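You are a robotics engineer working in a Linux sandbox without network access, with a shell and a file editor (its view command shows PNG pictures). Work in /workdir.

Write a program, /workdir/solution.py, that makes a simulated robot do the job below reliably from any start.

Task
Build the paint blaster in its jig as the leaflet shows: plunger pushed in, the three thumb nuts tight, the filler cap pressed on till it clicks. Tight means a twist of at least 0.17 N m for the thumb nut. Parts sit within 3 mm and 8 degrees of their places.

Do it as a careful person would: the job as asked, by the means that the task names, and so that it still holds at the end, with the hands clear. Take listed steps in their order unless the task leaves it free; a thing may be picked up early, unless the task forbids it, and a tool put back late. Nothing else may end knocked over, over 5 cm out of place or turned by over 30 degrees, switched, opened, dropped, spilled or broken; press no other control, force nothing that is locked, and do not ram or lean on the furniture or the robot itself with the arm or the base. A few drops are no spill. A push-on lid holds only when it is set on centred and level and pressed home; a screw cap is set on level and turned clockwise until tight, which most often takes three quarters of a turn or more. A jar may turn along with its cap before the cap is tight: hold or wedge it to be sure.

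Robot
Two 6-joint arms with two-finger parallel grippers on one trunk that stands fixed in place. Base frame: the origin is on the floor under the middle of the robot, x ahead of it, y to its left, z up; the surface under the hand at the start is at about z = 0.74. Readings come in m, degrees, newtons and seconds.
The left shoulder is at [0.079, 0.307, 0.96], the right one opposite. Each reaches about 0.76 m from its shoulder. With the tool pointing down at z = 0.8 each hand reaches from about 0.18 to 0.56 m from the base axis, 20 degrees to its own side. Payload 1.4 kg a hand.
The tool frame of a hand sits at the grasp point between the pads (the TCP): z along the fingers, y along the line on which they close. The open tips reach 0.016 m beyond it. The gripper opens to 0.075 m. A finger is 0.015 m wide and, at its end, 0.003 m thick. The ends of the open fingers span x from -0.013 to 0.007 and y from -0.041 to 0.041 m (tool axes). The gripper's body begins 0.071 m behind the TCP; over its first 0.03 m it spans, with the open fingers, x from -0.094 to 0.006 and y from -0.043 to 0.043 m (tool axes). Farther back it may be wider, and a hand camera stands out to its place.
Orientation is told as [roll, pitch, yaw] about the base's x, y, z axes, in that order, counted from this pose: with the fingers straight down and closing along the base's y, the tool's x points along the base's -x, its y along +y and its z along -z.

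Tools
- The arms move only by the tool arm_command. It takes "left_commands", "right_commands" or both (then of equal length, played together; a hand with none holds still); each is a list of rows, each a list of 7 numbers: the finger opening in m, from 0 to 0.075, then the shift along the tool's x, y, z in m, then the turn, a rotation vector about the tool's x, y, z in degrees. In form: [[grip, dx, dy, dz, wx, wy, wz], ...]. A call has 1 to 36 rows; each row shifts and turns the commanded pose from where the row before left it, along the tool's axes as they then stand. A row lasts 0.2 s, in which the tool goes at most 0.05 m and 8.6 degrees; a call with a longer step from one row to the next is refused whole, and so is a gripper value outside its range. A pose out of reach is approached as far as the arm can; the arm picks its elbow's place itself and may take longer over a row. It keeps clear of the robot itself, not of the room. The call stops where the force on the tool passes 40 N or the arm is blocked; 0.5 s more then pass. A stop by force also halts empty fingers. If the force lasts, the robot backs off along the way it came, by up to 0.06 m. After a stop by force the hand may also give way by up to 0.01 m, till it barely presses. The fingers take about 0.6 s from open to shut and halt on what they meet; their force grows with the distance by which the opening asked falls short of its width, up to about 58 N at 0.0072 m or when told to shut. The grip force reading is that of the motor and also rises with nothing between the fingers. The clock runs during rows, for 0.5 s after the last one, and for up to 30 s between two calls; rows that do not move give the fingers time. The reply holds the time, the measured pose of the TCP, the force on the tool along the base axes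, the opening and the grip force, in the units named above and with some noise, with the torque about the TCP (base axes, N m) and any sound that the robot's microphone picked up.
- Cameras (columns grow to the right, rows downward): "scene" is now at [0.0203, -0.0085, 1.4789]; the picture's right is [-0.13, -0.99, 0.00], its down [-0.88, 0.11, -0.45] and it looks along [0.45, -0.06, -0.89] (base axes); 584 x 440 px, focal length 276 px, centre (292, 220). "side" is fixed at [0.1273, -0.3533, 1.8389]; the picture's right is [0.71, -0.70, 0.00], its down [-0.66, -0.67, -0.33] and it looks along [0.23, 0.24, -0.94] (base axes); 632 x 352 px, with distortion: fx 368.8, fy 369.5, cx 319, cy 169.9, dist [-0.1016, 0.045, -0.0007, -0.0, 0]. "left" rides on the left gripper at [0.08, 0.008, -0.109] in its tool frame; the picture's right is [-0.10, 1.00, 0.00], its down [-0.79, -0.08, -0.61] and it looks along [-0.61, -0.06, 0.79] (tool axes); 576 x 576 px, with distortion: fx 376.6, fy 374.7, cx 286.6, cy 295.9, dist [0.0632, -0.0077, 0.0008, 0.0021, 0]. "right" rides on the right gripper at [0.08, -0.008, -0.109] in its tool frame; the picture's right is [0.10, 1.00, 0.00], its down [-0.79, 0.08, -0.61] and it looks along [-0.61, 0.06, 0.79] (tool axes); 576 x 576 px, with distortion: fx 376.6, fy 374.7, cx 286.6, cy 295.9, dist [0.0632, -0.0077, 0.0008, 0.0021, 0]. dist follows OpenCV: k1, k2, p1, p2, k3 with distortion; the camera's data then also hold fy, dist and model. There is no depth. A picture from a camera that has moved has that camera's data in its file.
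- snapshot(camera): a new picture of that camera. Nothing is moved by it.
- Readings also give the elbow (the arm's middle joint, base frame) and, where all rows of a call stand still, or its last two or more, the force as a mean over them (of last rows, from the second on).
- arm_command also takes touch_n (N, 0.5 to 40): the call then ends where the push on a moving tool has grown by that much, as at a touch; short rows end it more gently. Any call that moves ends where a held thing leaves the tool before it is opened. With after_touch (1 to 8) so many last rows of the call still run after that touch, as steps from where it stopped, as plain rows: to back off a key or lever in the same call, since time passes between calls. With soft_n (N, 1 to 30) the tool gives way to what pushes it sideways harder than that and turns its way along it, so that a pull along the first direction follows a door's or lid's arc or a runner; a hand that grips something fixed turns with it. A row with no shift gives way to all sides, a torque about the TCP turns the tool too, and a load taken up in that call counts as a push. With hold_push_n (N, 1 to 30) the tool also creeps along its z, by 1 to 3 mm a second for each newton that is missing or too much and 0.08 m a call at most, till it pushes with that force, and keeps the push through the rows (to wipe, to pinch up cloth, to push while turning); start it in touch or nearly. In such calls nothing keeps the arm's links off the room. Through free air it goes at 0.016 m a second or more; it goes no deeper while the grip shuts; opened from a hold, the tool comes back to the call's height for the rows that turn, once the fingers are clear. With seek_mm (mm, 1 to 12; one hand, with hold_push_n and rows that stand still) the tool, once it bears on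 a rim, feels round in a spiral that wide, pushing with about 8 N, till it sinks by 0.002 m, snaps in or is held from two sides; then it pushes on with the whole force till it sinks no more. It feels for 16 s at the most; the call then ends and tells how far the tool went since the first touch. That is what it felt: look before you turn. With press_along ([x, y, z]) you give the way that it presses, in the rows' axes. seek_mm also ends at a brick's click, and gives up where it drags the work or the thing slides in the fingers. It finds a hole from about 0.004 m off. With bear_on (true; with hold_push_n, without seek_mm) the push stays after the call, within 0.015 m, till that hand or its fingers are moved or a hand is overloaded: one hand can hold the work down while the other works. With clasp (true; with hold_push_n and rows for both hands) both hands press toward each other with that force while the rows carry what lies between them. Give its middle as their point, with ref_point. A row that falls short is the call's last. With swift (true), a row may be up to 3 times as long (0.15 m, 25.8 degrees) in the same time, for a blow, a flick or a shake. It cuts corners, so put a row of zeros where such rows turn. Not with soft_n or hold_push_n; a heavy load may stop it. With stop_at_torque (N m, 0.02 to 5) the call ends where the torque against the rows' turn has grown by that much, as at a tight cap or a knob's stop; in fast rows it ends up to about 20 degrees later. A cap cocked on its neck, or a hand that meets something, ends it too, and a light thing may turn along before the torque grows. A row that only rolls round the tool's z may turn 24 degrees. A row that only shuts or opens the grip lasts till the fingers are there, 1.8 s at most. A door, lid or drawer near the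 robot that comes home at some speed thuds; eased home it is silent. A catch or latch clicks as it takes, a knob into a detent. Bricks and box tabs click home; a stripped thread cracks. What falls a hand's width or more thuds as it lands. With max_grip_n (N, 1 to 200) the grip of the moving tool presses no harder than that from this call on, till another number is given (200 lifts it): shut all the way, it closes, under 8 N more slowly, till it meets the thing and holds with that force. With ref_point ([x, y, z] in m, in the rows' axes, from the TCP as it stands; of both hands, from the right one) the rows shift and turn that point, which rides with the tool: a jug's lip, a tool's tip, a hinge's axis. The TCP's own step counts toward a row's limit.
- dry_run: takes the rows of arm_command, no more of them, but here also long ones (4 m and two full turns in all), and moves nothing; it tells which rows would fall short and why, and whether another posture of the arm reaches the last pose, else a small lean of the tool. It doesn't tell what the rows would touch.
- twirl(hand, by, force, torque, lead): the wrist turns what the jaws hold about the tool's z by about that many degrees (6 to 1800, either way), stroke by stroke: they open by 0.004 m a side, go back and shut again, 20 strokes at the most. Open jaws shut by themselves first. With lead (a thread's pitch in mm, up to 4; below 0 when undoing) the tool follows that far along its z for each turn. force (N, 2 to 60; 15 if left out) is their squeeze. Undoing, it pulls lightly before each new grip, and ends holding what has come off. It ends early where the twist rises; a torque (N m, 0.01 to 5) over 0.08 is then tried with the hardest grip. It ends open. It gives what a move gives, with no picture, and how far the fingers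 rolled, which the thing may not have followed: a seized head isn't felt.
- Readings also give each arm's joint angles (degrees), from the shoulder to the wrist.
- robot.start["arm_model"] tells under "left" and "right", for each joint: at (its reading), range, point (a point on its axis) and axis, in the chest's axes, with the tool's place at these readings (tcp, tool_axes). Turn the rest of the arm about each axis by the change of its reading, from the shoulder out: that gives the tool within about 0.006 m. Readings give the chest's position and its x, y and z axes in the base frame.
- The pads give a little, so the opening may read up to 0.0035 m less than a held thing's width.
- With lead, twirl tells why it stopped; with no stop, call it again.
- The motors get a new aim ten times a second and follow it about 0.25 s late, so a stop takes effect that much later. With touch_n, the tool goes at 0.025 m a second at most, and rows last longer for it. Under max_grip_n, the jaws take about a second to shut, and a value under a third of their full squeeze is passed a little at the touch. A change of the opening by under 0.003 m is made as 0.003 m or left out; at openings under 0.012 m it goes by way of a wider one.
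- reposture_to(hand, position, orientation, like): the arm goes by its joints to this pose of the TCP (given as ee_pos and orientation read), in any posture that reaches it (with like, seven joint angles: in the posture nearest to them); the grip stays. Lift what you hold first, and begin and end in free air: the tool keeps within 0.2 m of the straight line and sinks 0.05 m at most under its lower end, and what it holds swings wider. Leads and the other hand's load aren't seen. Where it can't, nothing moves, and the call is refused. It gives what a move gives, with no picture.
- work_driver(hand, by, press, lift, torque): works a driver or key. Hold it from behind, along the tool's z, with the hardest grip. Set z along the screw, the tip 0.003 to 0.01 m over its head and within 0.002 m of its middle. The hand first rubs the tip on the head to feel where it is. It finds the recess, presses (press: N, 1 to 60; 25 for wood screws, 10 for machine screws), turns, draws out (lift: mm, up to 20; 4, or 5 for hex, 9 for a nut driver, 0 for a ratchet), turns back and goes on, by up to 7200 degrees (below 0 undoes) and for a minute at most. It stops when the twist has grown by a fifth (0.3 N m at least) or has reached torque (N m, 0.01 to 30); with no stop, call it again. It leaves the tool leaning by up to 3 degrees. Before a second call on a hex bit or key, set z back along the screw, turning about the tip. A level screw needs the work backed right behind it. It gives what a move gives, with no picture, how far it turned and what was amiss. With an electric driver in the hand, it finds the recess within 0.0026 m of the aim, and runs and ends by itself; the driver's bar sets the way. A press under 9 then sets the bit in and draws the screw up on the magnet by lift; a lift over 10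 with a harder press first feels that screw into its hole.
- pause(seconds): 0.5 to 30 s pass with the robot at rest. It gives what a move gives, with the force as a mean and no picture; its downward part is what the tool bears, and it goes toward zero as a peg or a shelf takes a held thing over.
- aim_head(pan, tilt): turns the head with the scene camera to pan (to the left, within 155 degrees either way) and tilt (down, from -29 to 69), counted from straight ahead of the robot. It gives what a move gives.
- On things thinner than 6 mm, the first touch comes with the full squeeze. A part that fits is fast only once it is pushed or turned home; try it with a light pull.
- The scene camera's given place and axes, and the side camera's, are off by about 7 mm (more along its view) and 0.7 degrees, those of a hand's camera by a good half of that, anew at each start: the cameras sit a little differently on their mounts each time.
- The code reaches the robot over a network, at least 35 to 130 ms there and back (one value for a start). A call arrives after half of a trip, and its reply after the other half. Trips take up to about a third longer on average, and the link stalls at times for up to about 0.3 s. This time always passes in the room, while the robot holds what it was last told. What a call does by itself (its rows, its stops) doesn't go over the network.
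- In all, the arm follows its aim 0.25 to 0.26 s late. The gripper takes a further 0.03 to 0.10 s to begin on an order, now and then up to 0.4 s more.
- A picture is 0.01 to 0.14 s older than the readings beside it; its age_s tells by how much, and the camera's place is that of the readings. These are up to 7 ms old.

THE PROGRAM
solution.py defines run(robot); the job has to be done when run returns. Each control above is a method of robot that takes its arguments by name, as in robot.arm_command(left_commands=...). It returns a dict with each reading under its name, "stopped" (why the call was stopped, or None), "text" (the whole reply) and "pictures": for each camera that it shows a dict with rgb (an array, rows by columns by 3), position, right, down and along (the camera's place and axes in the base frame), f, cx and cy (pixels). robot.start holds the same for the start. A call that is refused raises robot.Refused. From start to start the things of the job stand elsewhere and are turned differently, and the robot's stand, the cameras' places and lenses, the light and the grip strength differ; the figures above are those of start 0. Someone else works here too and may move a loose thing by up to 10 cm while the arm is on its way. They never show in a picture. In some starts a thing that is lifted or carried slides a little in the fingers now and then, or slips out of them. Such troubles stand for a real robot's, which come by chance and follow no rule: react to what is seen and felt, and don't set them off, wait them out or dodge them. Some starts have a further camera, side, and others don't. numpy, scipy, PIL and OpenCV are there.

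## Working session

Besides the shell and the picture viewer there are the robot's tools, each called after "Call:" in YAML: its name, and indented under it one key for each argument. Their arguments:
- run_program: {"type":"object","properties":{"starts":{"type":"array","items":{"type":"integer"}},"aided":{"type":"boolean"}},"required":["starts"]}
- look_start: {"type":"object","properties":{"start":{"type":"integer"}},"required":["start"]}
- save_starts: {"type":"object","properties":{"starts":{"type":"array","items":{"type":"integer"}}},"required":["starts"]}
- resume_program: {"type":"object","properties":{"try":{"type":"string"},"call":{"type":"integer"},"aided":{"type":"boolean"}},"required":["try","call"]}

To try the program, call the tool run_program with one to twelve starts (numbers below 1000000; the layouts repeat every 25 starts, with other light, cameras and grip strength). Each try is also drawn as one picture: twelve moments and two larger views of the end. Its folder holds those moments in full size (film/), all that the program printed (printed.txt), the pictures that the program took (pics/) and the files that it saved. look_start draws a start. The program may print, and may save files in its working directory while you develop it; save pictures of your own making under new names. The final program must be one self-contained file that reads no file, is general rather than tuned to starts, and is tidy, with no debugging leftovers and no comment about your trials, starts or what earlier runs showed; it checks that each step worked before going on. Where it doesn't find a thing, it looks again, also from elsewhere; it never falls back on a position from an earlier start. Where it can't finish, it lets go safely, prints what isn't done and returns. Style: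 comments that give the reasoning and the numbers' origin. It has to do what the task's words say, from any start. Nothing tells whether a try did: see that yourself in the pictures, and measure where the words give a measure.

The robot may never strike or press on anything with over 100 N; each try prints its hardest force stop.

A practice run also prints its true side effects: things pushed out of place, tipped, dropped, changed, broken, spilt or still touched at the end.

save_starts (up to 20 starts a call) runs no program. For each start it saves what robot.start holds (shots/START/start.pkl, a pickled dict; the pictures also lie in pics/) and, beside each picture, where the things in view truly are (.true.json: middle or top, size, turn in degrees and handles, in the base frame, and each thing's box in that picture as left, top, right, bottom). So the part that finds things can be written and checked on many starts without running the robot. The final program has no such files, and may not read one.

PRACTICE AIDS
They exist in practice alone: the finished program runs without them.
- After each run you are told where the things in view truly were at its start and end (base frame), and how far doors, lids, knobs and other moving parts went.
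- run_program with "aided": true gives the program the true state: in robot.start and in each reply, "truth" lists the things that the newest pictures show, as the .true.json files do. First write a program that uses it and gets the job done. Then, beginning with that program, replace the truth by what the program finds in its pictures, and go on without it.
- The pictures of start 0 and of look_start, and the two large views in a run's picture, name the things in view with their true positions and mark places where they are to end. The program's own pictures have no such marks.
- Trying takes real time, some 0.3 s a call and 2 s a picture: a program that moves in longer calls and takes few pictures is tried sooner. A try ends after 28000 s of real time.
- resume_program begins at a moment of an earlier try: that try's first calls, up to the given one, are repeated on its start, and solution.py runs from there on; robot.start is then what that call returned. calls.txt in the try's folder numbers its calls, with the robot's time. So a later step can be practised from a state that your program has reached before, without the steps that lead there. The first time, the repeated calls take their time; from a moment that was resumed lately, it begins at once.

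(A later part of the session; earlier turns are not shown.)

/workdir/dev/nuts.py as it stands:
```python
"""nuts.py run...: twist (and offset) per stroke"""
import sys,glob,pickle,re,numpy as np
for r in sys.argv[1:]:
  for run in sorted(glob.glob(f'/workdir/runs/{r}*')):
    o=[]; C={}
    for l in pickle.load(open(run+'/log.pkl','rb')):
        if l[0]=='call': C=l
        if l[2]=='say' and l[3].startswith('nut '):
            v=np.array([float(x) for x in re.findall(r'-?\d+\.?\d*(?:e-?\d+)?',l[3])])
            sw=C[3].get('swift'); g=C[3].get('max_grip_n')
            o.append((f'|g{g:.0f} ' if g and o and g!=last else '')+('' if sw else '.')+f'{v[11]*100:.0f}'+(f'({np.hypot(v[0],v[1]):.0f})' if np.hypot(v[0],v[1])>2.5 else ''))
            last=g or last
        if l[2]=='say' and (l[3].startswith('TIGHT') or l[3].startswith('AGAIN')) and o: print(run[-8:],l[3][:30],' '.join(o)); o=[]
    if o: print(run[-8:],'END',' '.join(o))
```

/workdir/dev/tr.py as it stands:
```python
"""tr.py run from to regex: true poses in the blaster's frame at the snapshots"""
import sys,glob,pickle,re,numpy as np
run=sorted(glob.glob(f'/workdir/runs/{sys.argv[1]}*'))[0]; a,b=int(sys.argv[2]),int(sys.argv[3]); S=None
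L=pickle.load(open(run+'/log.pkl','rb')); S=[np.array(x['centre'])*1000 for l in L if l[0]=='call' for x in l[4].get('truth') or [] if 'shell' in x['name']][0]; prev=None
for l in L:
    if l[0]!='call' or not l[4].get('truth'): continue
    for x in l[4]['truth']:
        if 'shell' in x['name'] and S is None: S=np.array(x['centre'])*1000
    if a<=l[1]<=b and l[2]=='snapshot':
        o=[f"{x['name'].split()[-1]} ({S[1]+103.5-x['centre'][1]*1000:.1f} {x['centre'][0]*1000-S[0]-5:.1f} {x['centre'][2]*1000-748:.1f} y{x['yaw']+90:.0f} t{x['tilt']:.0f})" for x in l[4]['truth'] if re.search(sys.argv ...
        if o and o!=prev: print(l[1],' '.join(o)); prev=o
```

```bash
cd /workdir/dev; python fin.py 027; python nuts.py 027 | cut -c1-220
```

```text
027_start118 cylin@566(-2,0,0 y0 t0) plung@566(-1,0,0 y0 t15) block@566(-1,0,0 y-1 t0) barre@566(-2,0,0 y0 t0) nozzl@566(-1,0,0 y0 t0) trigg@566(-2,1,0 y-2 t1) sprin@566(0,1,0 y0 t0) chamb@566(-2,1,0 y0 t0) tank@566(0,1,0 y-1 t0) cover@566(-1,0,0 y0 t0) cap@566(0,0,-11 y59 t0)
027_start119 cylin@727(-1,0,0 y0 t0) plung@727(9,0,0 y0 t15) block@727(0,-1,0 y0 t0) barre@727(-1,0,0 y0 t0) nozzl@727(-2,0,0 y0 t0) trigg@727(-2,0,0 y-6 t1) sprin@447(0,-1,0 y0 t0) chamb@727(0,-1,0 y0 t0) tank@727(-1,-1,0 y0 t0) cover@727(0,-1,0 y0 t0)
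027_start120 cylin@674(-2,0,0 y0 t0) plung@674(0,0,0 y1 t105) block@674(-1,-1,0 y0 t0) barre@674(-2,0,0 y0 t0) nozzl@674(-2,0,0 y0 t0) trigg@674(-2,0,0 y-4 t1) sprin@674(-1,0,0 y0 t22) chamb@674(-2,0,0 y0 t0) tank@674(-2,0,0 y-1 t0) cover@674(-2,0,0 y0 t0) cap@674(-2,0,-11 y89 t0)
027_start121 cylin@602(0,0,0 y0 t0) plung@602(1,0,0 y-1 t15) block@602(1,0,0 y0 t0) barre@602(0,0,0 y0 t0) nozzl@602(0,0,0 y0 t0) trigg@602(0,0,0 y-2 t1) sprin@372(0,1,0 y0 t22) chamb@602(0,0,0 y0 t0) tank@602(0,1,0 y1 t0) cover@602(1,0,0 y0 t0) cap@602(0,0,-11 y35 t0)
027_start122 
027_start123 chamb@321(0,-1,0 y0 t0)
027_start129 cylin@639(0,0,0 y0 t0) plung@639(0,0,0 y0 t15) block@639(0,0,0 y1 t0) barre@639(-1,0,0 y0 t0) nozzl@639(-1,2,0 y1 t0) trigg@639(0,0,0 y1 t1) sprin@392(-1,1,0 y0 t22) chamb@639(0,0,0 y0 t0) tank@639(-1,1,0 y0 t1) cover@639(0,1,0 y0 t0) cap@639(-2,0,-11 y62 t1)
027_start136 cylin@519(-1,0,0 y0 t0) plung@519(-1,0,0 y-1 t15) block@519(0,0,0 y0 t0) barre@519(-1,0,0 y0 t0) nozzl@519(-1,0,0 y-1 t0) trigg@519(-2,1,0 y-5 t1) sprin@519(0,1,0 y0 t0) chamb@519(0,0,0 y0 t0) tank@519(-1,1,0 y-1 t0) cover@519(-1,1,0 y0 t0) cap@519(-2,0,-11 y7 t0)
start118 TIGHT 18 0 7 8 8 0 10 6 3 -4 13 11(3) 5 -4(3) -2 -1(3) -5 -8 -3 28 |g36 6(6) .20(6) .15(6) .27(5) .33(5) .19(5) .15(3) .20 .31
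start118 TIGHT 17 2 8 -5 4 -4 3 3 -2 -1(3) -8 8 7 1 -2(3) 4 1(3) -1(4) 27(3) |g36 16 .24 .5 .9(3) .5(5) .13(7) .9(9) |g38 7(3) .17(3) .19(4) .11(7) .3(21) |g40 9 .-9 .28 .15 .27
start118 TIGHT 18 9 17(7) 6(5) 7(8) 1(6) 12(7) 19(8) 8(5) 27(9) 16(8) 3(6) 8(7) -7(7) 15(9) 14(8) 13(10) 12(6) 1(8) -2(27) |g36 -0(21) .2(21) |g38 -7(21) .5(20) |g40 7(13) .-0(26) |g42 1(4) .13(3) |g44 10(10) .-5(12) |g4
start119 TIGHT 21 4 5 8 9 -3 3 10 9 -2 4(3) -2 7 8(3) 4 9 -0 9 10 16 18 13 12 |g36 6 .8 .14 .9 .15 .13 .16 .6 .19 |g38 -3 .20 .14 .27 .17 .29 .12 .22(3) |g40 -2(3) .23 .14 .28 .1 .33 .10 .24(3) |g42 3 .18 .21 .35 .18 .18
start119 TIGHT 19 2 5 1 0 2 -2 4 -2 6 3 1 2(3) 5 -2 -2 -5 -2 5 2 19 |g36 4(3) .6(4) .24(5) .7(5) .22(5) .-2(3) .26 .6(3) .19(3) |g38 -1(4) .21(4) .14(5) .22(7) .5(9) |g40 3(3) .27(4)
start119 END 7(4) 3 0 -0(4) 2(3) -0 -0(3) 8 -4 -4 4(3) 6 -2 1 -0 -6 1 -4(14) |g36 -3(12) .-0(13) |g38 8(5) .5(11) |g40 2(12) .-0(13) |g42 0(12) .5(13) |g44 -3(5) .-4(14) |g46 -4(4) .3(6) .-3(15) |g48 2 .-0 .4 .19 .12(4) 
start120 TIGHT 17 0 -6 -3 -5 -3 -5 -5(3) -2 -0 2 -3 -3 -2 -3(3) -1 -1 -0 29 |g36 8(3) .30 .21(4) .26(4)
start120 TIGHT 18 2 2 8 8(3) 14(3) 4 3 10 4 -5 -2 6 13 5 5 9 -11 13 4(22) |g36 -1(4) .8(3) .30(5) .20(8) |g38 2(4) .32(4) .20(8) |g40 -1(4) .48(5)
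start120 TIGHT 17 0 3(3) -1(4) -3(4) -6(4) 4(4) 13(4) -4(4) -5(3) 3(4) 3(4) -5(4) 0(3) -3(3) -2(3) 7(3) 1(3) 17 |g36 8 .35 .40 .28
start121 TIGHT 18 2 -5 6 -2 5 1 -1 5 -1 -10(3) -12(4) -3 -1 2 2 4 2 7 1(21) |g36 -3 .17(3) .25(5) .16(8) |g38 -2(3) .27(3) .9(7) |g40 -3(4) .30(4)
start121 TIGHT 18 0 2 1 2 4 2 3 -2 1 -1 5 6 2 9 5 -4 2 4 22 |g36 2 .8 .25 .3 .31 .10 .43
start121 TIGHT 17 4 3 6 9 5(3) 16 12 3 5 10 -1(4) 7(3) 1(4) 2(4) 2(5) 2(5) -0(4) 1(10) |g36 2(4) .6(5) .13(7) |g38 -2(6) .-1(19) |g40 -3(3) .6(5) .21(4) .4(7) .2(19) |g42 -0(5) .10(7) |g44 -0(4) .19 .30 .10 .20 .2(3) .12
start122 TIGHT 18 0 12 -1 3 5 2 -1 0 5 0 -1 -4 -1 -5 -2 1 2 -2 19 |g36 4(3) .9 .26 .11 .32 .3 .26
start122 TIGHT 18 12 3(3) 5 4(3) 8(3) 13(4) 4(3) 4(4) 2(4) 4(4) 1(5) 7(5) 7(5) 1(5) 3(5) 4(6) 1(6) 2(6) 2(21) |g36 4(5) .11(4) |g38 2(8) .8(7) |g40 -3(19) .1(16) |g42 -4(8) .6(11) |g44 -1(8) .1(19) |g46 3(6) .12(6) |g48 
start122 TIGHT 19 0 2 1 4(3) 1 2 3 5 1 -2 1 -4(3) -2 1 -2 6 4 -5 10(3) 19(3) |g36 -1 .4 .31 .12 .46(4) .10(3) .33(6)
start129 TIGHT 17 3 8 3 4 0 -8 8 8 6(3) 4 12(4) 1 5 5 4 8 3 21 |g36 4(6) .22(6) .32(7) .18(10) |g38 -3(9) .-6(12) |g40 5 .15(4) .30(5) .18(8) .0(10) |g42 -2(6) .40(4)
start129 TIGHT 17 0 5(4) 2 -6(3) -6(4) 6 0(3) -2(3) -5(3) -4 -1(4) 1 -2 -1(3) -0 -1(5) -0(3) 17(6) |g36 5(7) .44(7) .10(6) .22(4) .6(4) .33(4)
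start129 TIGHT 19 2 8 1 1 2 4(3) 4 5 4(3) 3 1 3(3) 5(4) 2 4(3) 1(4) -5 8 14 -1(25) |g36 4(3) .31 .19 .30(3) .13 .21(4) .19(4) .20(3) .5(4) |g38 -7(18) .4(18) |g40 4(6) .5(7) .26(7)
start136 TIGHT 17 0 5 1 -1 8 2 -6 1 2 -4 4 2 -8(3) 6 3 6 1 19 |g36 0 .24 .21 .37 .12(3) .19 .13 .31
start136 TIGHT 21 1 1 4 -1 7 2(3) 14 4 10(3) 12 8 8 9 6(3) 5 4 7 14(3) 5(3) 5(3) 13 31(3) |g36 4 .18 .21 .19 .30 .11 .26(4) .26(5) .16(8) |g38 3(3) .14 .39 .15 .28(3)
start136 TIGHT 16 5 9 17(3) 14(4) 18(3) 16(3) 4 7(3) 13(3) 10(3) 8(3) 4(3) 10(4) 10(4) 10(5) 12(6) 7(8) |g36 3(3) .0(4) .3(5) .-1(5) .5(5) .5(6) .-0(6) .3(6) .3(7) |g38 4(8) .-0(10) |g40 7(6) .11(6) |g42 6(5) .15(5) .26(
```

```bash
cd /workdir/dev; cat P; for s in 118 119 120 121 122 129 136; do echo == $s; ./P 027_start$s 0 9999 'DEPTH|REDO|TIGHT|AGAIN|STUCK' | cut -c1-130; done
```

```text
#!/bin/bash
python /workdir/dev/p.py "$@" | sed 's/np.float64//g; s/\([0-9]\)\.0\b/\1/g; s/-0 /0 /g' | grep -v "^[0-9]* bore" | cut -c1-${W:-170}
== 118
176 DEPTH 0.66 199.77 True
178 DEPTH 0.60 199.79 True
178 REDO plunger right 10
191 DEPTH 0.66 197.21 True
193 DEPTH 0.54 196.66 True
347 DEPTH 0.64 196.88 True
349 DEPTH 0.65 198.07 True
400 TIGHT 18 0
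406 DEPTH 0.64 197.16 True
408 DEPTH 0.67 197.68 True
458 TIGHT 17 2
463 DEPTH 0.63 196.66 True
465 DEPTH 0.63 197.06 True
525 TIGHT 18 9
530 DEPTH 0.65 196.36 True
532 DEPTH 0.63 196.93 True
563 DEPTH 0.62 196.46 True
565 DEPTH 0.64 197.03 True
== 119
153 AGAIN plunger the plunger is beyond this grasp
226 DEPTH 0.73 201.70 True
228 DEPTH 0.69 201.59 True
228 REDO plunger right 10
243 DEPTH 0.63 197.97 True
245 DEPTH 0.65 197.94 True
299 STUCK 11.60 10.90
302 STUCK 11.60 10.90
305 STUCK 11.60 10.90
402 AGAIN cover the cover does not go down
438 AGAIN cover the cover does not go down
478 DEPTH 0.65 197.82 True
480 DEPTH 0.72 197.78 True
552 TIGHT 21 4
558 DEPTH 0.65 197.06 True
560 DEPTH 0.66 197.02 True
610 TIGHT 19 2
615 DEPTH 0.68 198.73 True
617 DEPTH 0.67 198.70 True
== 120
224 DEPTH 0.67 201.15 True
226 DEPTH 0.65 201.27 True
226 REDO plunger right 10
242 DEPTH 0.68 197.44 True
244 DEPTH 0.62 197.44 True
429 DEPTH 0.71 197.33 True
431 DEPTH 0.52 197.61 True
469 TIGHT 17 0
475 DEPTH 0.68 194.11 True
477 DEPTH 0.47 194.33 True
477 REDO plunger left 20
491 DEPTH 0.71 195.42 True
493 DEPTH 0.51 195.71 True
493 REDO plunger left 20
507 DEPTH 0.70 195.99 True
509 DEPTH 0.53 195.95 True
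555 TIGHT 18 2
560 DEPTH 0.56 195.01 False
562 DEPTH 0.59 196.04 True
562 REDO plunger left 20
576 DEPTH 0.69 197.60 True
578 DEPTH 0.55 197.69 True
633 TIGHT 17 0
639 DEPTH 0.70 197.85 False
641 DEPTH 0.57 198.17 True
671 DEPTH 0.73 197.93 True
673 DEPTH 0.51 198.20 True
== 121
174 DEPTH 0.72 197.61 True
176 DEPTH 0.59 197.10 True
373 DEPTH 0.73 197.43 True
375 DEPTH 0.52 197.87 True
419 TIGHT 18 2
425 DEPTH 0.53 193.65 True
427 DEPTH 0.58 193.71 True
427 REDO plunger right 20
441 DEPTH 0.55 196.40 True
443 DEPTH 0.62 196.40 True
489 TIGHT 18 0
494 DEPTH 0.59 196.49 True
496 DEPTH 0.58 196.82 True
565 TIGHT 17 4
571 DEPTH 0.65 197.24 True
573 DEPTH 0.58 197.64 True
599 DEPTH 0.66 197.42 True
601 DEPTH 0.63 197.34 True
== 122
196 DEPTH 0.63 198.34 True
198 DEPTH 0.64 198.23 True
325 AGAIN spring stopped in row 6 (left hand): the held thing left the tool; the commanded pose is now the measured one
457 DEPTH 0.53 198.28 True
459 DEPTH 0.55 198.06 True
502 TIGHT 18 0
508 DEPTH 0.42 197.63 True
510 DEPTH 0.54 197.63 True
570 TIGHT 18 12
576 DEPTH 0.57 196.30 True
578 DEPTH 0.59 196.24 True
588 AGAIN thumb nut stopped in row 27 (right hand): the held thing left the tool; the commanded pose is now the measured one
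638 TIGHT 19 0
644 DEPTH 0.44 197.37 True
646 DEPTH 0.61 197.38 True
681 AGAIN filler cap stopped in row 4 (left hand): the arm was blocked; the commanded pose is now the measured one
735 AGAIN filler cap the filler cap is not where it was
788 AGAIN filler cap the filler cap is not where it was
841 AGAIN filler cap the filler cap is not where it was
854 AGAIN filler cap the filler cap is not where it was
867 AGAIN filler cap the filler cap is not where it was
920 AGAIN filler cap the filler cap is not where it was
978 AGAIN filler cap the fingers missed the filler cap
1029 AGAIN filler cap the filler cap is not where it was
== 129
170 DEPTH 0.59 199.87 True
172 DEPTH 0.58 200.00 True
172 REDO plunger right 10
190 DEPTH 0.54 199.23 True
192 DEPTH 0.63 199.48 True
192 REDO plunger right 10
205 DEPTH 0.36 198.39 True
207 DEPTH 0.48 196.31 True
393 DEPTH 0.35 197.83 True
395 DEPTH 0.54 196.36 True
455 TIGHT 17 3
461 DEPTH 0.37 198.73 True
463 DEPTH 0.46 197.31 True
505 TIGHT 17 0
510 DEPTH 0.36 199.91 True
512 DEPTH 0.51 198.30 True
512 REDO plunger right 20
524 DEPTH 0.38 199.49 True
526 DEPTH 0.42 197.98 True
574 TIGHT 19 2
579 DEPTH 0.31 200.28 True
581 DEPTH 0.50 198.53 True
581 REDO plunger right 20
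593 DEPTH 0.34 200.40 True
595 DEPTH 0.52 198.82 True
595 REDO plunger right 20
608 DEPTH 0.36 198.70 True
610 DEPTH 0.44 197.04 True
636 DEPTH 0.35 198.68 True
638 DEPTH 0.49 197.10 True
== 136
151 DEPTH 0.40 198.74 True
153 DEPTH 0.34 196.70 True
315 DEPTH 0.39 199.17 True
317 DEPTH 0.45 197.33 True
358 TIGHT 17 0
364 DEPTH 0.36 198.05 True
366 DEPTH 0.49 196.46 True
416 TIGHT 21 1
421 DEPTH 0.35 198.42 True
423 DEPTH 0.53 196.66 True
482 TIGHT 16 5
487 DEPTH 0.32 197.39 True
489 DEPTH 0.50 195.78 True
516 DEPTH 0.32 197.40 True
518 DEPTH 0.49 195.87 True
```

```bash
cd /workdir/dev; W=200 ./P 027_start122 578 600; echo ...; W=200 ./P 027_start122 636 700; sed -n '640,690p' ../runs/027_start122/calls.txt | cut -c1-200
```

```text
578 DEPTH 0.59 196.24 True
578 PLAN thumb nut right 0 23.40 False
580 take thumb nut 22 0.66 [-2.1 -3.3 0.3 0 0 1.8]
582 take thumb nut 0 0.61 [-0.7 0.3 0.2 0.1 0 -0.6]
583 touched -0.46
584 at [0 -1.5 0.3 0.3 -0.1 -0.1]
585 width 24.00 23.40
587 held 0.56 [-0.5 0 0.3 0 0 0] 0.55 [-0.4 0 0.6 0 -0.6 0] 24.00 False
588 >> right joints allow a turn about the tool's z of: [50, -190] stopped in row 27 (right hand): the held thing left the tool; the commanded pose is now the measured one
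588 AGAIN thumb nut stopped in row 27 (right hand): the held thing left the tool; the commanded pose is now the measured one
595 FOUND [('thumb nut', [358, -108, 746], (0.78), True)] MISSING []
595 PLAN thumb nut left 0 23.40 True
598 take thumb nut 22 0.66 [-1.5 -1.7 1.4 0 0 -0.2]
600 take thumb nut 0 0.67 [-0.7 -0.8 1.6 0 0 0.6]
...
636 nut [3.5 -0.8 2.6 -0.1 0.1 2.9] [-5.9  1.9 -1. ] [-0.01 -0.17  0.46] 23.60
637 nut [2.4 -2.2 2.3 -0.4 0.4 -13.7] [-3.3  0.9  0. ] [ 0.03 -0.12  0.1 ] 23.60
638 nut [4.9 -3.5 2.5 -0.2 -0.2 -27.3] [-0.3  0.1 -0.2] [-0.02 -0.15  0.33] 23.20
638 TIGHT 19 0
644 DEPTH 0.44 197.37 True
646 DEPTH 0.61 197.38 True
646 PLAN filler cap right 0 23 False
648 take filler cap 22 0.74 [-3.6 -3.3 0.3 0 0 2.3]
650 take filler cap 0 0.74 [0.1 0.6 -0.5 0 0.1 2.4]
651 touched -1.04
652 at [0.2 -0.1 1 0.2 0.3 0.1]
653 width 23.20 23
655 held 0.50 [-0.2 0.1 0.1 0 0 0] 0.50 [-0.1 0.1 0.1 0 0.7 -0] 23.20 False
657 laid [-1.4 -0.7 -0.5 -0.2 0.2 0.2] [-0.4  0.4  0.5]
660 PLAN filler cap left 28 23 True
663 take filler cap 22 0.70 [1.7 -2.1 3.6 -0.2 -0.1 0.5]
665 take filler cap 0 0.58 [0.1 0.4 3.7 -0.2 -0.1 2.4]
666 touched 3.20
667 at [-3.6 -0.1 2.3 0.4 -0.6 0]
668 width 22.40 23
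670 held 0.67 [-1.6 0.1 3.2 0 0 0.3] 0.73 [1.2 -0.1 4.7 0 1.2 0.3] 22.40 False
672 held 0.57 [1 0 0.7 0 0 0.2] 0.57 [3.3 -0.2 2 0 0.5 0.2] 22.40 True
674 held 0.48 [0.8 0.1 0.7 0 0 0.3] 0.47 [3.2 -0.2 2 0 -0.1 0.2] 22.40 True
674 off [0.4 -1 -1.1 0 0 0]
675 down [0.5 -0.7 5.7 0 -0.3 0.1] [-4.5  1.8 -0.2]
676 down [4.9 0.9 6.5 0.4 -1 0] [ 2.5 -1.1  1.7]
677 ring [3.5, 5, 6.5, 8] [-0.5 -2.2 2.9 0.3 0.3 0.1] [-6.7  1.8  0. ]
679 press 12 [-2.5 -2 -3.1 -0.1 0.8 -0] [ 6.4 -2.5 10.9] 
680 press 18 [-4.5 -4.3 -5.8 -0.2 1.3 -0.1] [-3.4  1.5 15.4] 
681 >> left joints allow a turn about the tool's z of: [90, -140] heard: snap stops so far: 1 stopped in row 4 (left hand): the arm was blocked; the commanded pose is now the measured one HEARD snap
681 AGAIN filler cap stopped in row 4 (left hand): the arm was blocked; the commanded pose is now the measured one
684 laid [3.5 7.7 29.7 1.9 -2 0.4] [-3.6  0.4 10.6]
691 FOUND [('filler cap', [536, 172, 787], (0.37), False), ('filler cap', [600, 332, 746], (0.28), False), ('filler cap', [606, 310, 746], (0.24), False)] MISSING ['filler cap']
693 FOUND [('filler cap', [536, 172, 787], (0.37), False), ('filler cap', [590, 281, 746], (0.16), False), ('filler cap', [600, 332, 746], (0.18), False), ('filler cap', [606, 310, 746], (0.16), False
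695 FOUND [('filler cap', [536, 172, 787], (0.28), False), ('filler cap', [590, 281, 746], (0.14), False), ('filler cap', [600, 332, 746], (0.25), False), ('filler cap', [606, 310, 746], (0.23), False
640 1535.3 s arm_command
641 1537.0 s arm_command
642 1541.9 s arm_command
643 1546.7 s arm_command
644 1546.7 s snapshot
645 1548.9 s arm_command
646 1549.0 s snapshot
647 1552.9 s arm_command
648 1552.9 s snapshot
649 1554.7 s arm_command
650 1554.7 s snapshot
651 1557.8 s arm_command
652 1559.2 s arm_command
653 1561.0 s arm_command
654 1562.6 s arm_command
655 1562.7 s snapshot
656 1566.2 s arm_command
657 1568.4 s arm_command
658 1569.8 s arm_command
659 1570.9 s arm_command
660 1572.7 s arm_command
661 1576.8 s arm_command
662 1582.7 s arm_command
663 1582.7 s snapshot
664 1584.5 s arm_command
665 1584.5 s snapshot
666 1587.6 s arm_command
667 1589.2 s arm_command
668 1591.2 s arm_command
669 1592.7 s arm_command
670 1592.8 s snapshot
671 1596.7 s arm_command
672 1596.8 s snapshot
673 1599.2 s arm_command
674 1599.3 s snapshot
675 1601.7 s arm_command
676 1603.9 s arm_command
677 1607.1 s arm_command
678 1608.1 s arm_command
679 1609.7 s arm_command
680 1611.0 s arm_command
681 1612.9 s arm_command
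682 1614.5 s arm_command
683 1618.0 s arm_command
684 1620.7 s arm_command
685 1622.1 s arm_command
686 1623.5 s arm_command
687 1625.3 s arm_command
688 1628.1 s arm_command
689 1628.2 s snapshot
690 1631.5 s arm_command
```

View /workdir/runs/027_start122/film.png

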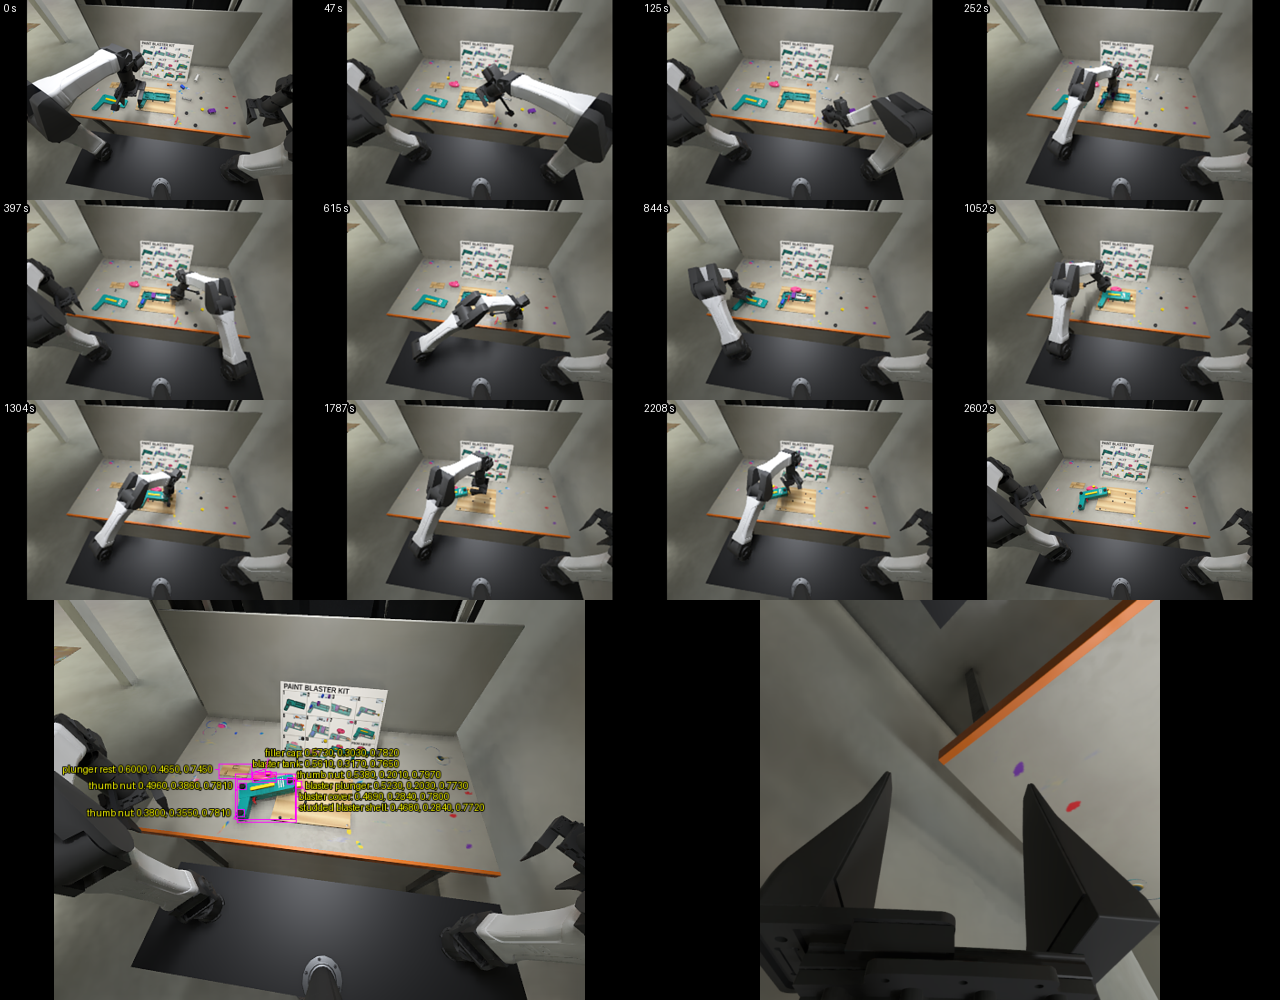

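```bash
cd /workdir/dev; W=200 ./P 027_start119 617 730 | cut -c1-140; python tr.py 027_start119 617 730 'nut|shell|cover' | tail -30
```

```text
617 DEPTH 0.67 198.70 True
617 PLAN thumb nut right 20 23.40 False
619 take thumb nut 22 0.72 [-1.5 0.3 -0.3 0 0.1 -2.1]
621 take thumb nut 0 0.67 [-0.7 -0.1 -0.5 0 0.1 -2.3]
622 touched -0.20
623 at [3.2 -0.7 1 0.2 0.4 0.1]
624 at [0.8 0.2 -0.2 -0.1 0.2 -0.1]
625 width 24.00 23.40
627 held 0.70 [-1.5 0.1 0.7 0 0 -0.2] 0.72 [-1.7 0.1 1 0 -1.5 -0.1] 24.00 False
629 laid [-3.3 -2.4 2 -0.8 0.5 -0.2] [ 0.1 -0.3 -0.3]
632 PLAN thumb nut left 0 23.40 True
635 take thumb nut 22 0.67 [4.1 -1.5 3.4 0.2 -0.2 2.7]
637 take thumb nut 0 0.69 [0.1 -0.5 4.1 0.2 -0.2 0.8]
638 touched 6.29
639 at [-4.2 -3.3 -1.1 0.9 -0.2 -0.2]
640 width 24.00 23.40
642 held 0.52 [0.8 0.1 0.3 0 0 -0.1] 0.55 [2 0 2.2 0 -0.8 -0.1] 24.00 False
644 held 0.39 [0.7 0.1 0.4 0 0 -0] 0.42 [1.6 0.1 2.5 0 -2.5 -0] 24.00 True
646 held 0.44 [0.6 0.2 0.6 0 0 0.1] 0.54 [2 0 3.1 0 -1.6 0] 24.00 True
646 off [-1.1 0.2 4.8 0.2 1.4 -0.2]
647 down [0.2 1.2 4.9 0.4 0 0] [-4.5  0.7 -1.3]
648 down [-0.6 0.4 0.5 0.1 0.2 -0.2] [-1.2  1.1 -0.3]
650 nut [2 -3.7 2.2 -0.6 -0.9 -59.6] [-0.3 -1.8  1.4] [ 0.02 -0.1   0.07] 22.40
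651 nut [0.4 -1.1 2.1 -0.2 -0.4 -59.4] [0.4 0.5 0.5] [0.05 0.07 0.03] 24.00
652 nut [-0.5 -0.1 2.2 -0.2 0 -59.9] [0.7 0.  0.9] [-0.01  0.11  0.  ] 23.80
653 nut [1.7 -3.3 2.5 -0.5 -0.8 -59.7] [-2.3 -2.   0.3] [ 0.04 -0.09 -0.  ] 22.60
654 nut [1.2 -2.4 2.3 -0.5 -0.5 -59.5] [-0.8 -1.5  0.7] [ 0.03 -0.07  0.02] 23.50
655 nut [0.8 -2.1 2.4 -0.4 -0.6 -59.6] [-2.8 -0.9  0.8] [-0.06 -0.09 -0.  ] 23.30
656 nut [1.2 -2.2 2.3 -0.5 -0.5 -59.5] [-1.9  0.   0.3] [-0.06 -0.1  -0.  ] 23.50
657 nut [0.6 -1.3 2.1 -0.3 -0.6 -59.5] [0.1 0.1 2.1] [-0.05  0.05  0.08] 23.50
658 nut [0.8 -2 2.4 -0.6 -0.5 -59.8] [-2.2 -0.5  0.8] [-0.12 -0.2  -0.04] 23.30
659 nut [0.9 -2.2 2.3 -0.4 -0.6 -59.7] [-0.9  0.2  0.9] [-0.1  -0.03 -0.04] 23.10
660 nut [1.3 -2.4 2.1 -0.7 -0.8 -59.7] [-1.9 -0.6  0.7] [ 0.02 -0.09  0.04] 23.30
661 nut [0.8 -1.8 2.3 -0.5 -0.7 -59.8] [ 0.1 -1.  -0.4] [ 0.01 -0.15  0.06] 23.10
662 nut [0.9 -2 2.2 -0.5 -0.7 -59.8] [-1.9 -0.2  1.2] [-0.01 -0.15 -0.02] 23.10
663 nut [0.7 -1.4 2.3 -0.4 -0.7 -59.8] [-1.5  0.6  1.1] [-0.11 -0.13  0.01] 23.50
664 nut [1.2 -2.1 2.1 -0.4 -0.8 -59.9] [-0.7 -0.8  0.4] [ 0.07  0.01 -0.  ] 23.10
665 nut [0.9 -1.8 2.2 -0.4 -0.7 -59.7] [-2.   0.1  0.7] [-0.07 -0.06 -0.06] 23.10
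666 nut [1 -2 2.1 -0.6 -0.6 -59.7] [-2.1  0.2  1. ] [-0.06 -0.16  0.01] 23.30
667 >> left joints allow a turn about the tool's z of: [70, -170] stopped in row 18 (left hand): the held thing left the tool; the commanded
667 nut [12.3 -5.9 2 -0.8 -3 -23.7] [-3.2 -1.1  0.3] [-0.04 -0.08 -0.04] 0.00
668 nut [7.9 9.1 2.7 0.3 -1.6 60.7] [ 2.4  0.6 -0.4] [ 0.01  0.07 -0.03] 0.00
669 nut [8.6 9.2 2.9 0.2 -1.4 45.5] [ 2.5 -0.7  0.4] [ 0.04  0.08 -0.  ] 0.00
670 nut [2.8 3.6 1.5 -0.3 -0.2 53.4] [-1.4  1.3  0.5] [ 0.02 -0.04  0.08] 21.40
671 >> left joints allow a turn about the tool's z of: [130, -110] stopped in row 4 (left hand): the held thing left the tool; the commanded
671 nut [9.5 6.1 3.8 -0.7 -1.2 42.8] [-2.9  0.4  0.6] [ 0.03 -0.09  0.05] 7.10
672 nut [8.5 8.3 2 0.1 -1.7 45.3] [-1.2  0.8 -0.1] [-0.01 -0.04  0.02] 0.00
673 nut [9.5 8.9 1.9 0.3 -1.6 30.5] [ 0.9 -1.4  1.1] [ 0.06  0.05 -0.  ] 0.00
674 nut [10.4 6.6 1.9 -0.1 -1.9 38.1] [1.5 0.7 0.1] [0.03 0.06 0.  ] 0.00
675 nut [10.8 7.4 2.1 0.2 -2.1 22.9] [ 0.9 -0.4 -0.1] [-0.02  0.02  0.05] 0.00
676 nut [2.7 4 1.7 -0.1 -0.2 60.5] [-0.8  0.3  0.6] [-0.   -0.02 -0.03] 20.90
677 >> left joints allow a turn about the tool's z of: [140, -100] stopped in row 4 (left hand): the held thing left the tool; the commanded
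677 nut [10.9 8.9 3.3 -0.2 -1.8 48.2] [ 0.  -0.3 -0.1] [ 0.01  0.   -0.04] 0.00
678 nut [3.2 2.8 2.1 -0.3 0 52.8] [-0.1  0.7  0.5] [ 0.08 -0.08 -0.04] 20.70
679 nut [4.7 3.5 1.7 -0.5 0 38.8] [ 3.6 -2.2 -0.3] [0.32 0.14 0.03] 20.60
680 >> left joints allow a turn about the tool's z of: [120, -120] stopped in row 5 (left hand): the held thing left the tool; the commanded
680 nut [13.6 7.2 2.2 0.1 -2.5 23.6] [-0.4  0.3  0.5] [-0.04 -0.03 -0.03] 0.00
681 nut [1 1 2.1 -0.9 0.4 45.2] [-1.1  1.1 -1. ] [ 0.03 -0.1   0.02] 23.10
682 nut [1.2 1.4 2.1 -0.8 0.6 30.5] [ 1.2 -0.9  0.6] [ 0.13  0.06 -0.  ] 23.10
683 nut [1.1 0.8 2.3 -0.6 0.2 16.2] [-4.3  0.8  0.4] [-0.04 -0.22  0.04] 23.10
684 nut [2.1 0.1 2.4 -0.7 0 2.6] [-2.7 -0.3 -0.1] [ 0.18 -0.18  0.19] 23.00
685 nut [3.9 -0.6 2.6 -0.8 -0.6 -13.8] [-0.6 -1.3  0.5] [ 0.1  -0.    0.12] 21.90
686 >> left joints allow a turn about the tool's z of: [60, -180] stopped in row 5 (left hand): the held thing left the tool; the commanded 
686 nut [14.2 -5.7 2.4 -1.4 -3.1 -28.9] [-0.1 -0.1 -0.3] [-0.04 -0.03 -0.  ] 0.00
687 nut [1.9 0.8 2.1 -0.7 0.4 38.2] [ 2.8 -0.6 -0.6] [0.15 0.04 0.01] 23.10
688 nut [2.6 2.6 2 -0.5 0 23.3] [-2.2 -1.2 -0.1] [ 0.15 -0.08 -0.05] 22.40
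689 >> left joints allow a turn about the tool's z of: [100, -140] stopped in row 7 (left hand): the held thing left the tool; the commanded
689 nut [13.3 3 3.3 -0.5 -2.1 8] [ 1.8 -1.3  0.9] [-0.06  0.03  0.01] 0.00
690 nut [1.8 1.8 1.7 -0.8 0.4 60] [-2.6  0.8  0.8] [-0.02 -0.06  0.04] 23.10
691 nut [3.8 3.6 1.9 -0.5 0.2 46.1] [-0.5 -0.5 -0.1] [ 0.12 -0.02  0.06] 21.10
692 >> left joints allow a turn about the tool's z of: [120, -120] stopped in row 5 (left hand): the held thing left the tool; the commanded
692 nut [12.6 8.1 2.4 0 -1.9 32.4] [0.  0.  0.2] [-0.01 -0.02 -0.01] 0.00
693 nut [0.3 1.1 1.9 -0.8 0.6 53] [ 1.  -1.2  0.9] [ 0.22  0.01 -0.01] 23.00
694 nut [3.9 3.2 2.1 -0.3 0 39.6] [ 3.  -1.2  0.3] [0.19 0.09 0.13] 21.80
695 >> left joints allow a turn about the tool's z of: [120, -120] stopped in row 4 (left hand): the held thing left the tool; the commanded
695 nut [14.2 7.6 3.1 -0.1 -2.5 26.9] [-0.5  0.2 -0.3] [ 0.01 -0.04 -0.01] 0.00
696 nut [1.2 1.7 1.9 -0.6 0.5 45.5] [-0.2 -0.9  0.6] [0.11 0.03 0.05] 23.00
697 >> left joints allow a turn about the tool's z of: [120, -120] stopped in row 7 (left hand): the held thing left the tool; the commanded
697 nut [11 5 3.7 -0.5 -1.4 31] [ 1.  -0.1  0.2] [-0.01  0.05  0.07] 0.00
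698 nut [9.3 7.3 2.3 0.1 -1.6 38.1] [-2.7  0.3 -1. ] [-0.04 -0.06 -0.  ] 0.00
699 nut [9.7 7.4 1.9 0.2 -1.7 23.1] [-3.   0.4  0.9] [-0.08 -0.1  -0.07] 0.00
700 nut [2 2.8 1.8 -0.4 0.2 59.7] [-1.1 -0.2  0.1] [ 0.06 -0.01 -0.17] 22.40
701 >> left joints allow a turn about the tool's z of: [140, -100] stopped in row 8 (left hand): the held thing left the tool; the commanded
701 nut [11.5 10.1 1.7 0.2 -2.1 46] [0.9 0.8 0. ] [ 0.01 -0.   -0.01] 0.00
702 nut [2.8 3.7 1.8 -0.6 -0.3 52.7] [-1.9  0.3  0. ] [ 0.06 -0.02 -0.03] 21.30
703 >> left joints allow a turn about the tool's z of: [130, -110] stopped in row 5 (left hand): the held thing left the tool; the commanded
703 nut [9.6 6.1 3.9 -0.7 -1.4 38.9] [-1.8 -0.2 -1. ] [ 0.04 -0.07  0.07] 0.00
704 nut [9.4 7.4 1.8 -0.2 -1.6 45.3] [ 0.8 -0.5 -0.5] [ 0.01  0.   -0.05] 0.00
705 nut [10.5 8.3 2.2 0.2 -1.9 30.6] [ 1.8 -0.1  0.1] [-0.02  0.05  0.01] 0.00
706 nut [9.5 7.4 1.8 0.1 -1.7 38] [-0.3 -0.3  0.3] [ 0.   -0.04  0.01] 0.00
707 nut [9.9 7.6 1.8 0.2 -1.8 23] [-3.2  0.3  0.7] [ 0.06 -0.12  0.07] 0.00
708 nut [6.7 8.8 1.9 -0.1 -1.3 60.6] [-2.6  1.1 -0.7] [-0.01 -0.02  0.  ] 0.00
709 nut [7.8 9.8 2.2 0.4 -1.2 45.6] [2.3 0.1 0.8] [-0.    0.08  0.01] 0.00
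710 nut [3.4 4.4 2 0 -0.3 52.9] [ 0.1 -0.7  0.6] [ 0.05  0.01 -0.01] 20.90
711 >> left joints allow a turn about the tool's z of: [130, -110] stopped in row 5 (left hand): the held thing left the tool; the commanded
711 nut [9.7 6.6 3.7 -0.3 -1.3 40.1] [-1.8 -0.2  2. ] [ 0.05 -0.11  0.04] 0.00
712 nut [8.7 8.4 1.9 0.1 -1.6 45.4] [ 0.4 -0.1 -0.7] [ 0.    0.05 -0.02] 0.00
713 nut [10.5 8.3 1.8 -0.1 -1.9 30.3] [ 3.2 -0.5  1.3] [ 0.03  0.01 -0.  ] 0.00
714 nut [9.7 7.2 2 0.1 -1.7 38] [-0.3 -0.7 -0.3] [ 0.03 -0.01 -0.  ] 0.00
715 nut [11.9 7.1 2 0 -2.2 23] [ 4.7 -0.5 -0.2] [-0.01  0.13 -0.03] 0.00
716 nut [6.6 9 2.6 0.3 -1.2 60.6] [-0.3  0.7  0.7] [-0.01 -0.04  0.03] 0.00
717 nut [7.9 10.5 2.3 0.7 -1.4 45.5] [ 3.8 -0.7  0.9] [ 0.03  0.13 -0.03] 0.00
718 nut [7.7 10.5 3 0.1 -1.8 53.2] [ 3.7 -0.2 -0.7] [0.08 0.12 0.02] 0.00
719 nut [8.3 9.9 2.3 0.2 -1.4 38.1] [ 2.7 -0.3  1.8] [0.05 0.03 0.02] 0.00
720 nut [9 7.8 2.3 -0.2 -1.7 45.4] [-0.4  0.1 -0.6] [-0.    0.   -0.04] 0.00
721 nut [10.6 8.3 1.9 0.1 -1.7 30.6] [ 2.1 -0.5  0.8] [-0.03  0.04 -0.02] 0.00
722 nut [10.1 7.5 2 -0.1 -1.8 38.2] [ 0.4 -0.5  0.2] [ 0.02 -0.02  0.01] 0.00
723 nut [11 6.7 2.2 0 -2 22.9] [1.3 0.2 1.6] [-0.04 -0.04  0.06] 0.00
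617 cover (103.5 -6.0 31.0 y0 t0) nut (16.5 55.0 40.0 y25 t0) nut (563.5 158.0 -3.0 y194 t0) nut (205.5 33.0 40.0 y-3 t0) shell (102.5 -5.0 23.0 y0 t0)
619 cover (103.5 -6.0 31.0 y0 t0) nut (16.5 55.0 40.0 y25 t0) nut (563.5 158.0 -3.0 y194 t0) nut (205.5 33.0 40.0 y-3 t0)
627 cover (103.5 -6.0 31.0 y0 t0) nut (16.5 55.0 40.0 y25 t0) nut (563.5 157.0 30.0 y194 t0) nut (205.5 33.0 40.0 y-3 t0)
635 cover (103.5 -6.0 31.0 y0 t0) nut (16.5 55.0 40.0 y25 t0) nut (319.5 -90.0 -2.0 y159 t0) nut (205.5 33.0 40.0 y-3 t0) shell (102.5 -5.0 23.0 y0 t0)
642 cover (103.5 -6.0 31.0 y0 t0) nut (16.5 55.0 40.0 y25 t0) nut (317.5 -90.0 22.0 y159 t1) nut (205.5 33.0 40.0 y-3 t0) shell (102.5 -5.0 23.0 y0 t0)
644 cover (103.5 -6.0 31.0 y0 t0) nut (16.5 55.0 40.0 y25 t0) nut (8.5 -64.0 81.0 y-30 t2) nut (205.5 33.0 40.0 y-3 t0) shell (102.5 -5.0 23.0 y0 t0)
646 cover (103.5 -6.0 31.0 y0 t0) nut (16.5 55.0 40.0 y25 t0) nut (8.5 -66.0 56.0 y-31 t1) nut (205.5 33.0 40.0 y-3 t0) shell (102.5 -5.0 23.0 y0 t0)
```

```bash
cd /workdir/dev; W=260 ./P 027_start123 40 330 | head -90; python tr.py 027_start123 0 330 'valve' | uniq -f1 | head -30
```

```text
40 FOUND [('plunger rest', [561, 321, 746], (0.73), True)] MISSING []
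40 BORE -4.00
40 FOUND [('plunger', [611, 183, 748], (0.48), False), ('pump cylinder', [611, 175, 754], (0.29), False), ('filler cap', [631, 222, 746], (0.35), False), ('barrel', [609, 176, 748], (0.46), False), ('plunger', [356, -213, 748], (0.38), False), ('air chamber', 
40 PLAN air chamber right 20 22 True
42 take air chamber 22 0.84 [-0.7 -1.5 -1.5 -0.1 -0.1 2.3]
44 take air chamber 0 0.80 [0.2 -0.4 -1.4 -0.1 0 -0.2]
45 touched -0.13
46 at [1.7 2 0.8 -0.1 0 -0.2]
47 at [-2.6 -0.8 -2 -0.2 -0.4 0.2]
48 at [0 -1.9 1.5 -0.1 0 0.2]
49 width 21.30 22
51 held 0.70 [1.1 -0.2 -0.8 0 0 -0.1] 0.70 [0.8 -0.2 -1.2 0 0.5 -0.1] 21.30 True
53 held 0.25 [0 0 0.3 0 0 -0.4] 0.27 [0.6 0 0.7 0 0.1 -0.4] 21.30 True
55 held 0.16 [0.1 0 -0.1 0 0 -0.1] 0.17 [5 -0.1 -1.6 0 -0.2 -0.3] 21.30 True
55 off [-0.6 0.4 0.3 0.2 0.2 -0.1]
56 down [-0.6 -1.9 4.9 -0.3 0.1 0.1] [-2.4 -3.4 -1. ]
57 down [0.3 -1.6 0.6 -0.3 0 -0.1] [-1.9 -0.9  0.4]
58 push [0.3 0.9 -1.4 -0.1 -0.1 0.1] [-0.2 -2.4  0.6]
62 RESULT air chamber 0.36 0.88 [ 0.44  0.36  0.01 -0.26  0.1  -2.12] True
62 PLAN valve block right 20 30 False
64 take valve block 22 0.61 [0.4 4.4 -1.1 -0.2 0.1 0]
66 take valve block 0 0.56 [0.7 -0.4 -0.5 -0.3 0 0.3]
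67 touched -0.75
68 at [2.7 2.1 2.2 0 0.2 -0]
69 at [-1.3 0.7 -2.4 0 0 -0.1]
70 at [1.3 1.5 0.9 -0.1 0.2 0]
71 width 29.70 30
73 held 0.47 [1.4 -0.2 -0.9 -0.1 0 -0.1] 0.48 [1.3 -0.2 -1 -0.1 -0.1 0] 29.70 False
75 laid [1.5 1.4 13.9 0.3 -0.1 -0.5] [ 3.4 -1.4  6.6]
78 PLAN valve block right 10 30 True
80 take valve block 22 0.26 [1.4 1.8 4.4 -0.1 -0.3 2.7]
80 AGAIN valve block the valve block is not where it was
87 FOUND [('valve block', [552, -446, 752], (0.3), False), ('valve block', [552, -446, 752], (0.31), False), ('valve block', [556, -451, 752], (0.31), False)] MISSING ['valve block']
89 FOUND [('valve block', [552, -446, 752], (0.3), False), ('valve block', [552, -446, 752], (0.3), False)] MISSING ['valve block']
91 FOUND [('valve block', [552, -446, 752], (0.32), False), ('valve block', [552, -446, 752], (0.32), False)] MISSING ['valve block']
129 FOUND [('valve block', [558, -444, 752], (0.37), True), ('valve block', [561, -444, 752], (0.37), False)] MISSING []
129 PLAN valve block right 10 30 True
131 take valve block 22 0.25 [-1.4 -5.7 2.2 0 0 -0.7]
131 AGAIN valve block the valve block is not where it was
138 FOUND [('valve block', [553, -449, 752], (0.25), False)] MISSING ['valve block']
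140 FOUND [('valve block', [550, -450, 752], (0.25), False), ('valve block', [550, -450, 752], (0.25), False)] MISSING ['valve block']
142 FOUND [('valve block', [550, -450, 752], (0.27), False), ('valve block', [550, -450, 752], (0.27), False)] MISSING ['valve block']
180 FOUND [('valve block', [559, -451, 752], (0.35), False), ('valve block', [561, -444, 752], (0.43), True)] MISSING []
180 PLAN valve block right 10 30 True
182 take valve block 22 0.26 [-4.7 -4 1.1 0 0.1 -1.3]
182 AGAIN valve block the valve block is not where it was
189 FOUND [('valve block', [551, -445, 752], (0.24), False), ('valve block', [551, -446, 752], (0.24), False), ('valve block', [553, -448, 752], (0.25), False)] MISSING ['valve block']
191 FOUND [('valve block', [551, -445, 752], (0.23), False), ('valve block', [551, -446, 752], (0.23), False), ('valve block', [551, -450, 752], (0.23), False), ('valve block', [551, -450, 752], (0.23), False)] MISSING ['valve block']
193 FOUND [('valve block', [551, -445, 752], (0.24), False), ('valve block', [551, -446, 752], (0.24), False), ('valve block', [551, -450, 752], (0.24), False), ('valve block', [551, -450, 752], (0.24), False)] MISSING ['valve block']
231 FOUND [('valve block', [557, -451, 752], (0.28), True), ('valve block', [561, -445, 752], (0.28), False)] MISSING []
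231 PLAN valve block right 10 30 True
233 take valve block 22 0.24 [-3.5 2.1 2.4 0.1 0 0.1]
233 AGAIN valve block the valve block is not where it was
240 FOUND [('valve block', [557, -450, 752], (0.17), False)] MISSING ['valve block']
242 FOUND [('valve block', [550, -450, 752], (0.21), False), ('valve block', [550, -450, 752], (0.21), False)] MISSING ['valve block']
244 FOUND [('valve block', [550, -450, 752], (0.22), False), ('valve block', [550, -450, 752], (0.22), False)] MISSING ['valve block']
282 FOUND [('valve block', [558, -451, 752], (0.23), False), ('valve block', [561, -444, 752], (0.22), False)] MISSING ['valve block']
320 FOUND [('valve block', [558, -451, 752], (0.23), False), ('valve block', [555, -454, 752], (0.23), False)] MISSING ['valve block']
3 block (509.5 164.0 5.0 y177 t0)
73 block (507.5 162.0 30.0 y177 t1)
80 block (517.5 112.0 8.0 y251 t67)
```

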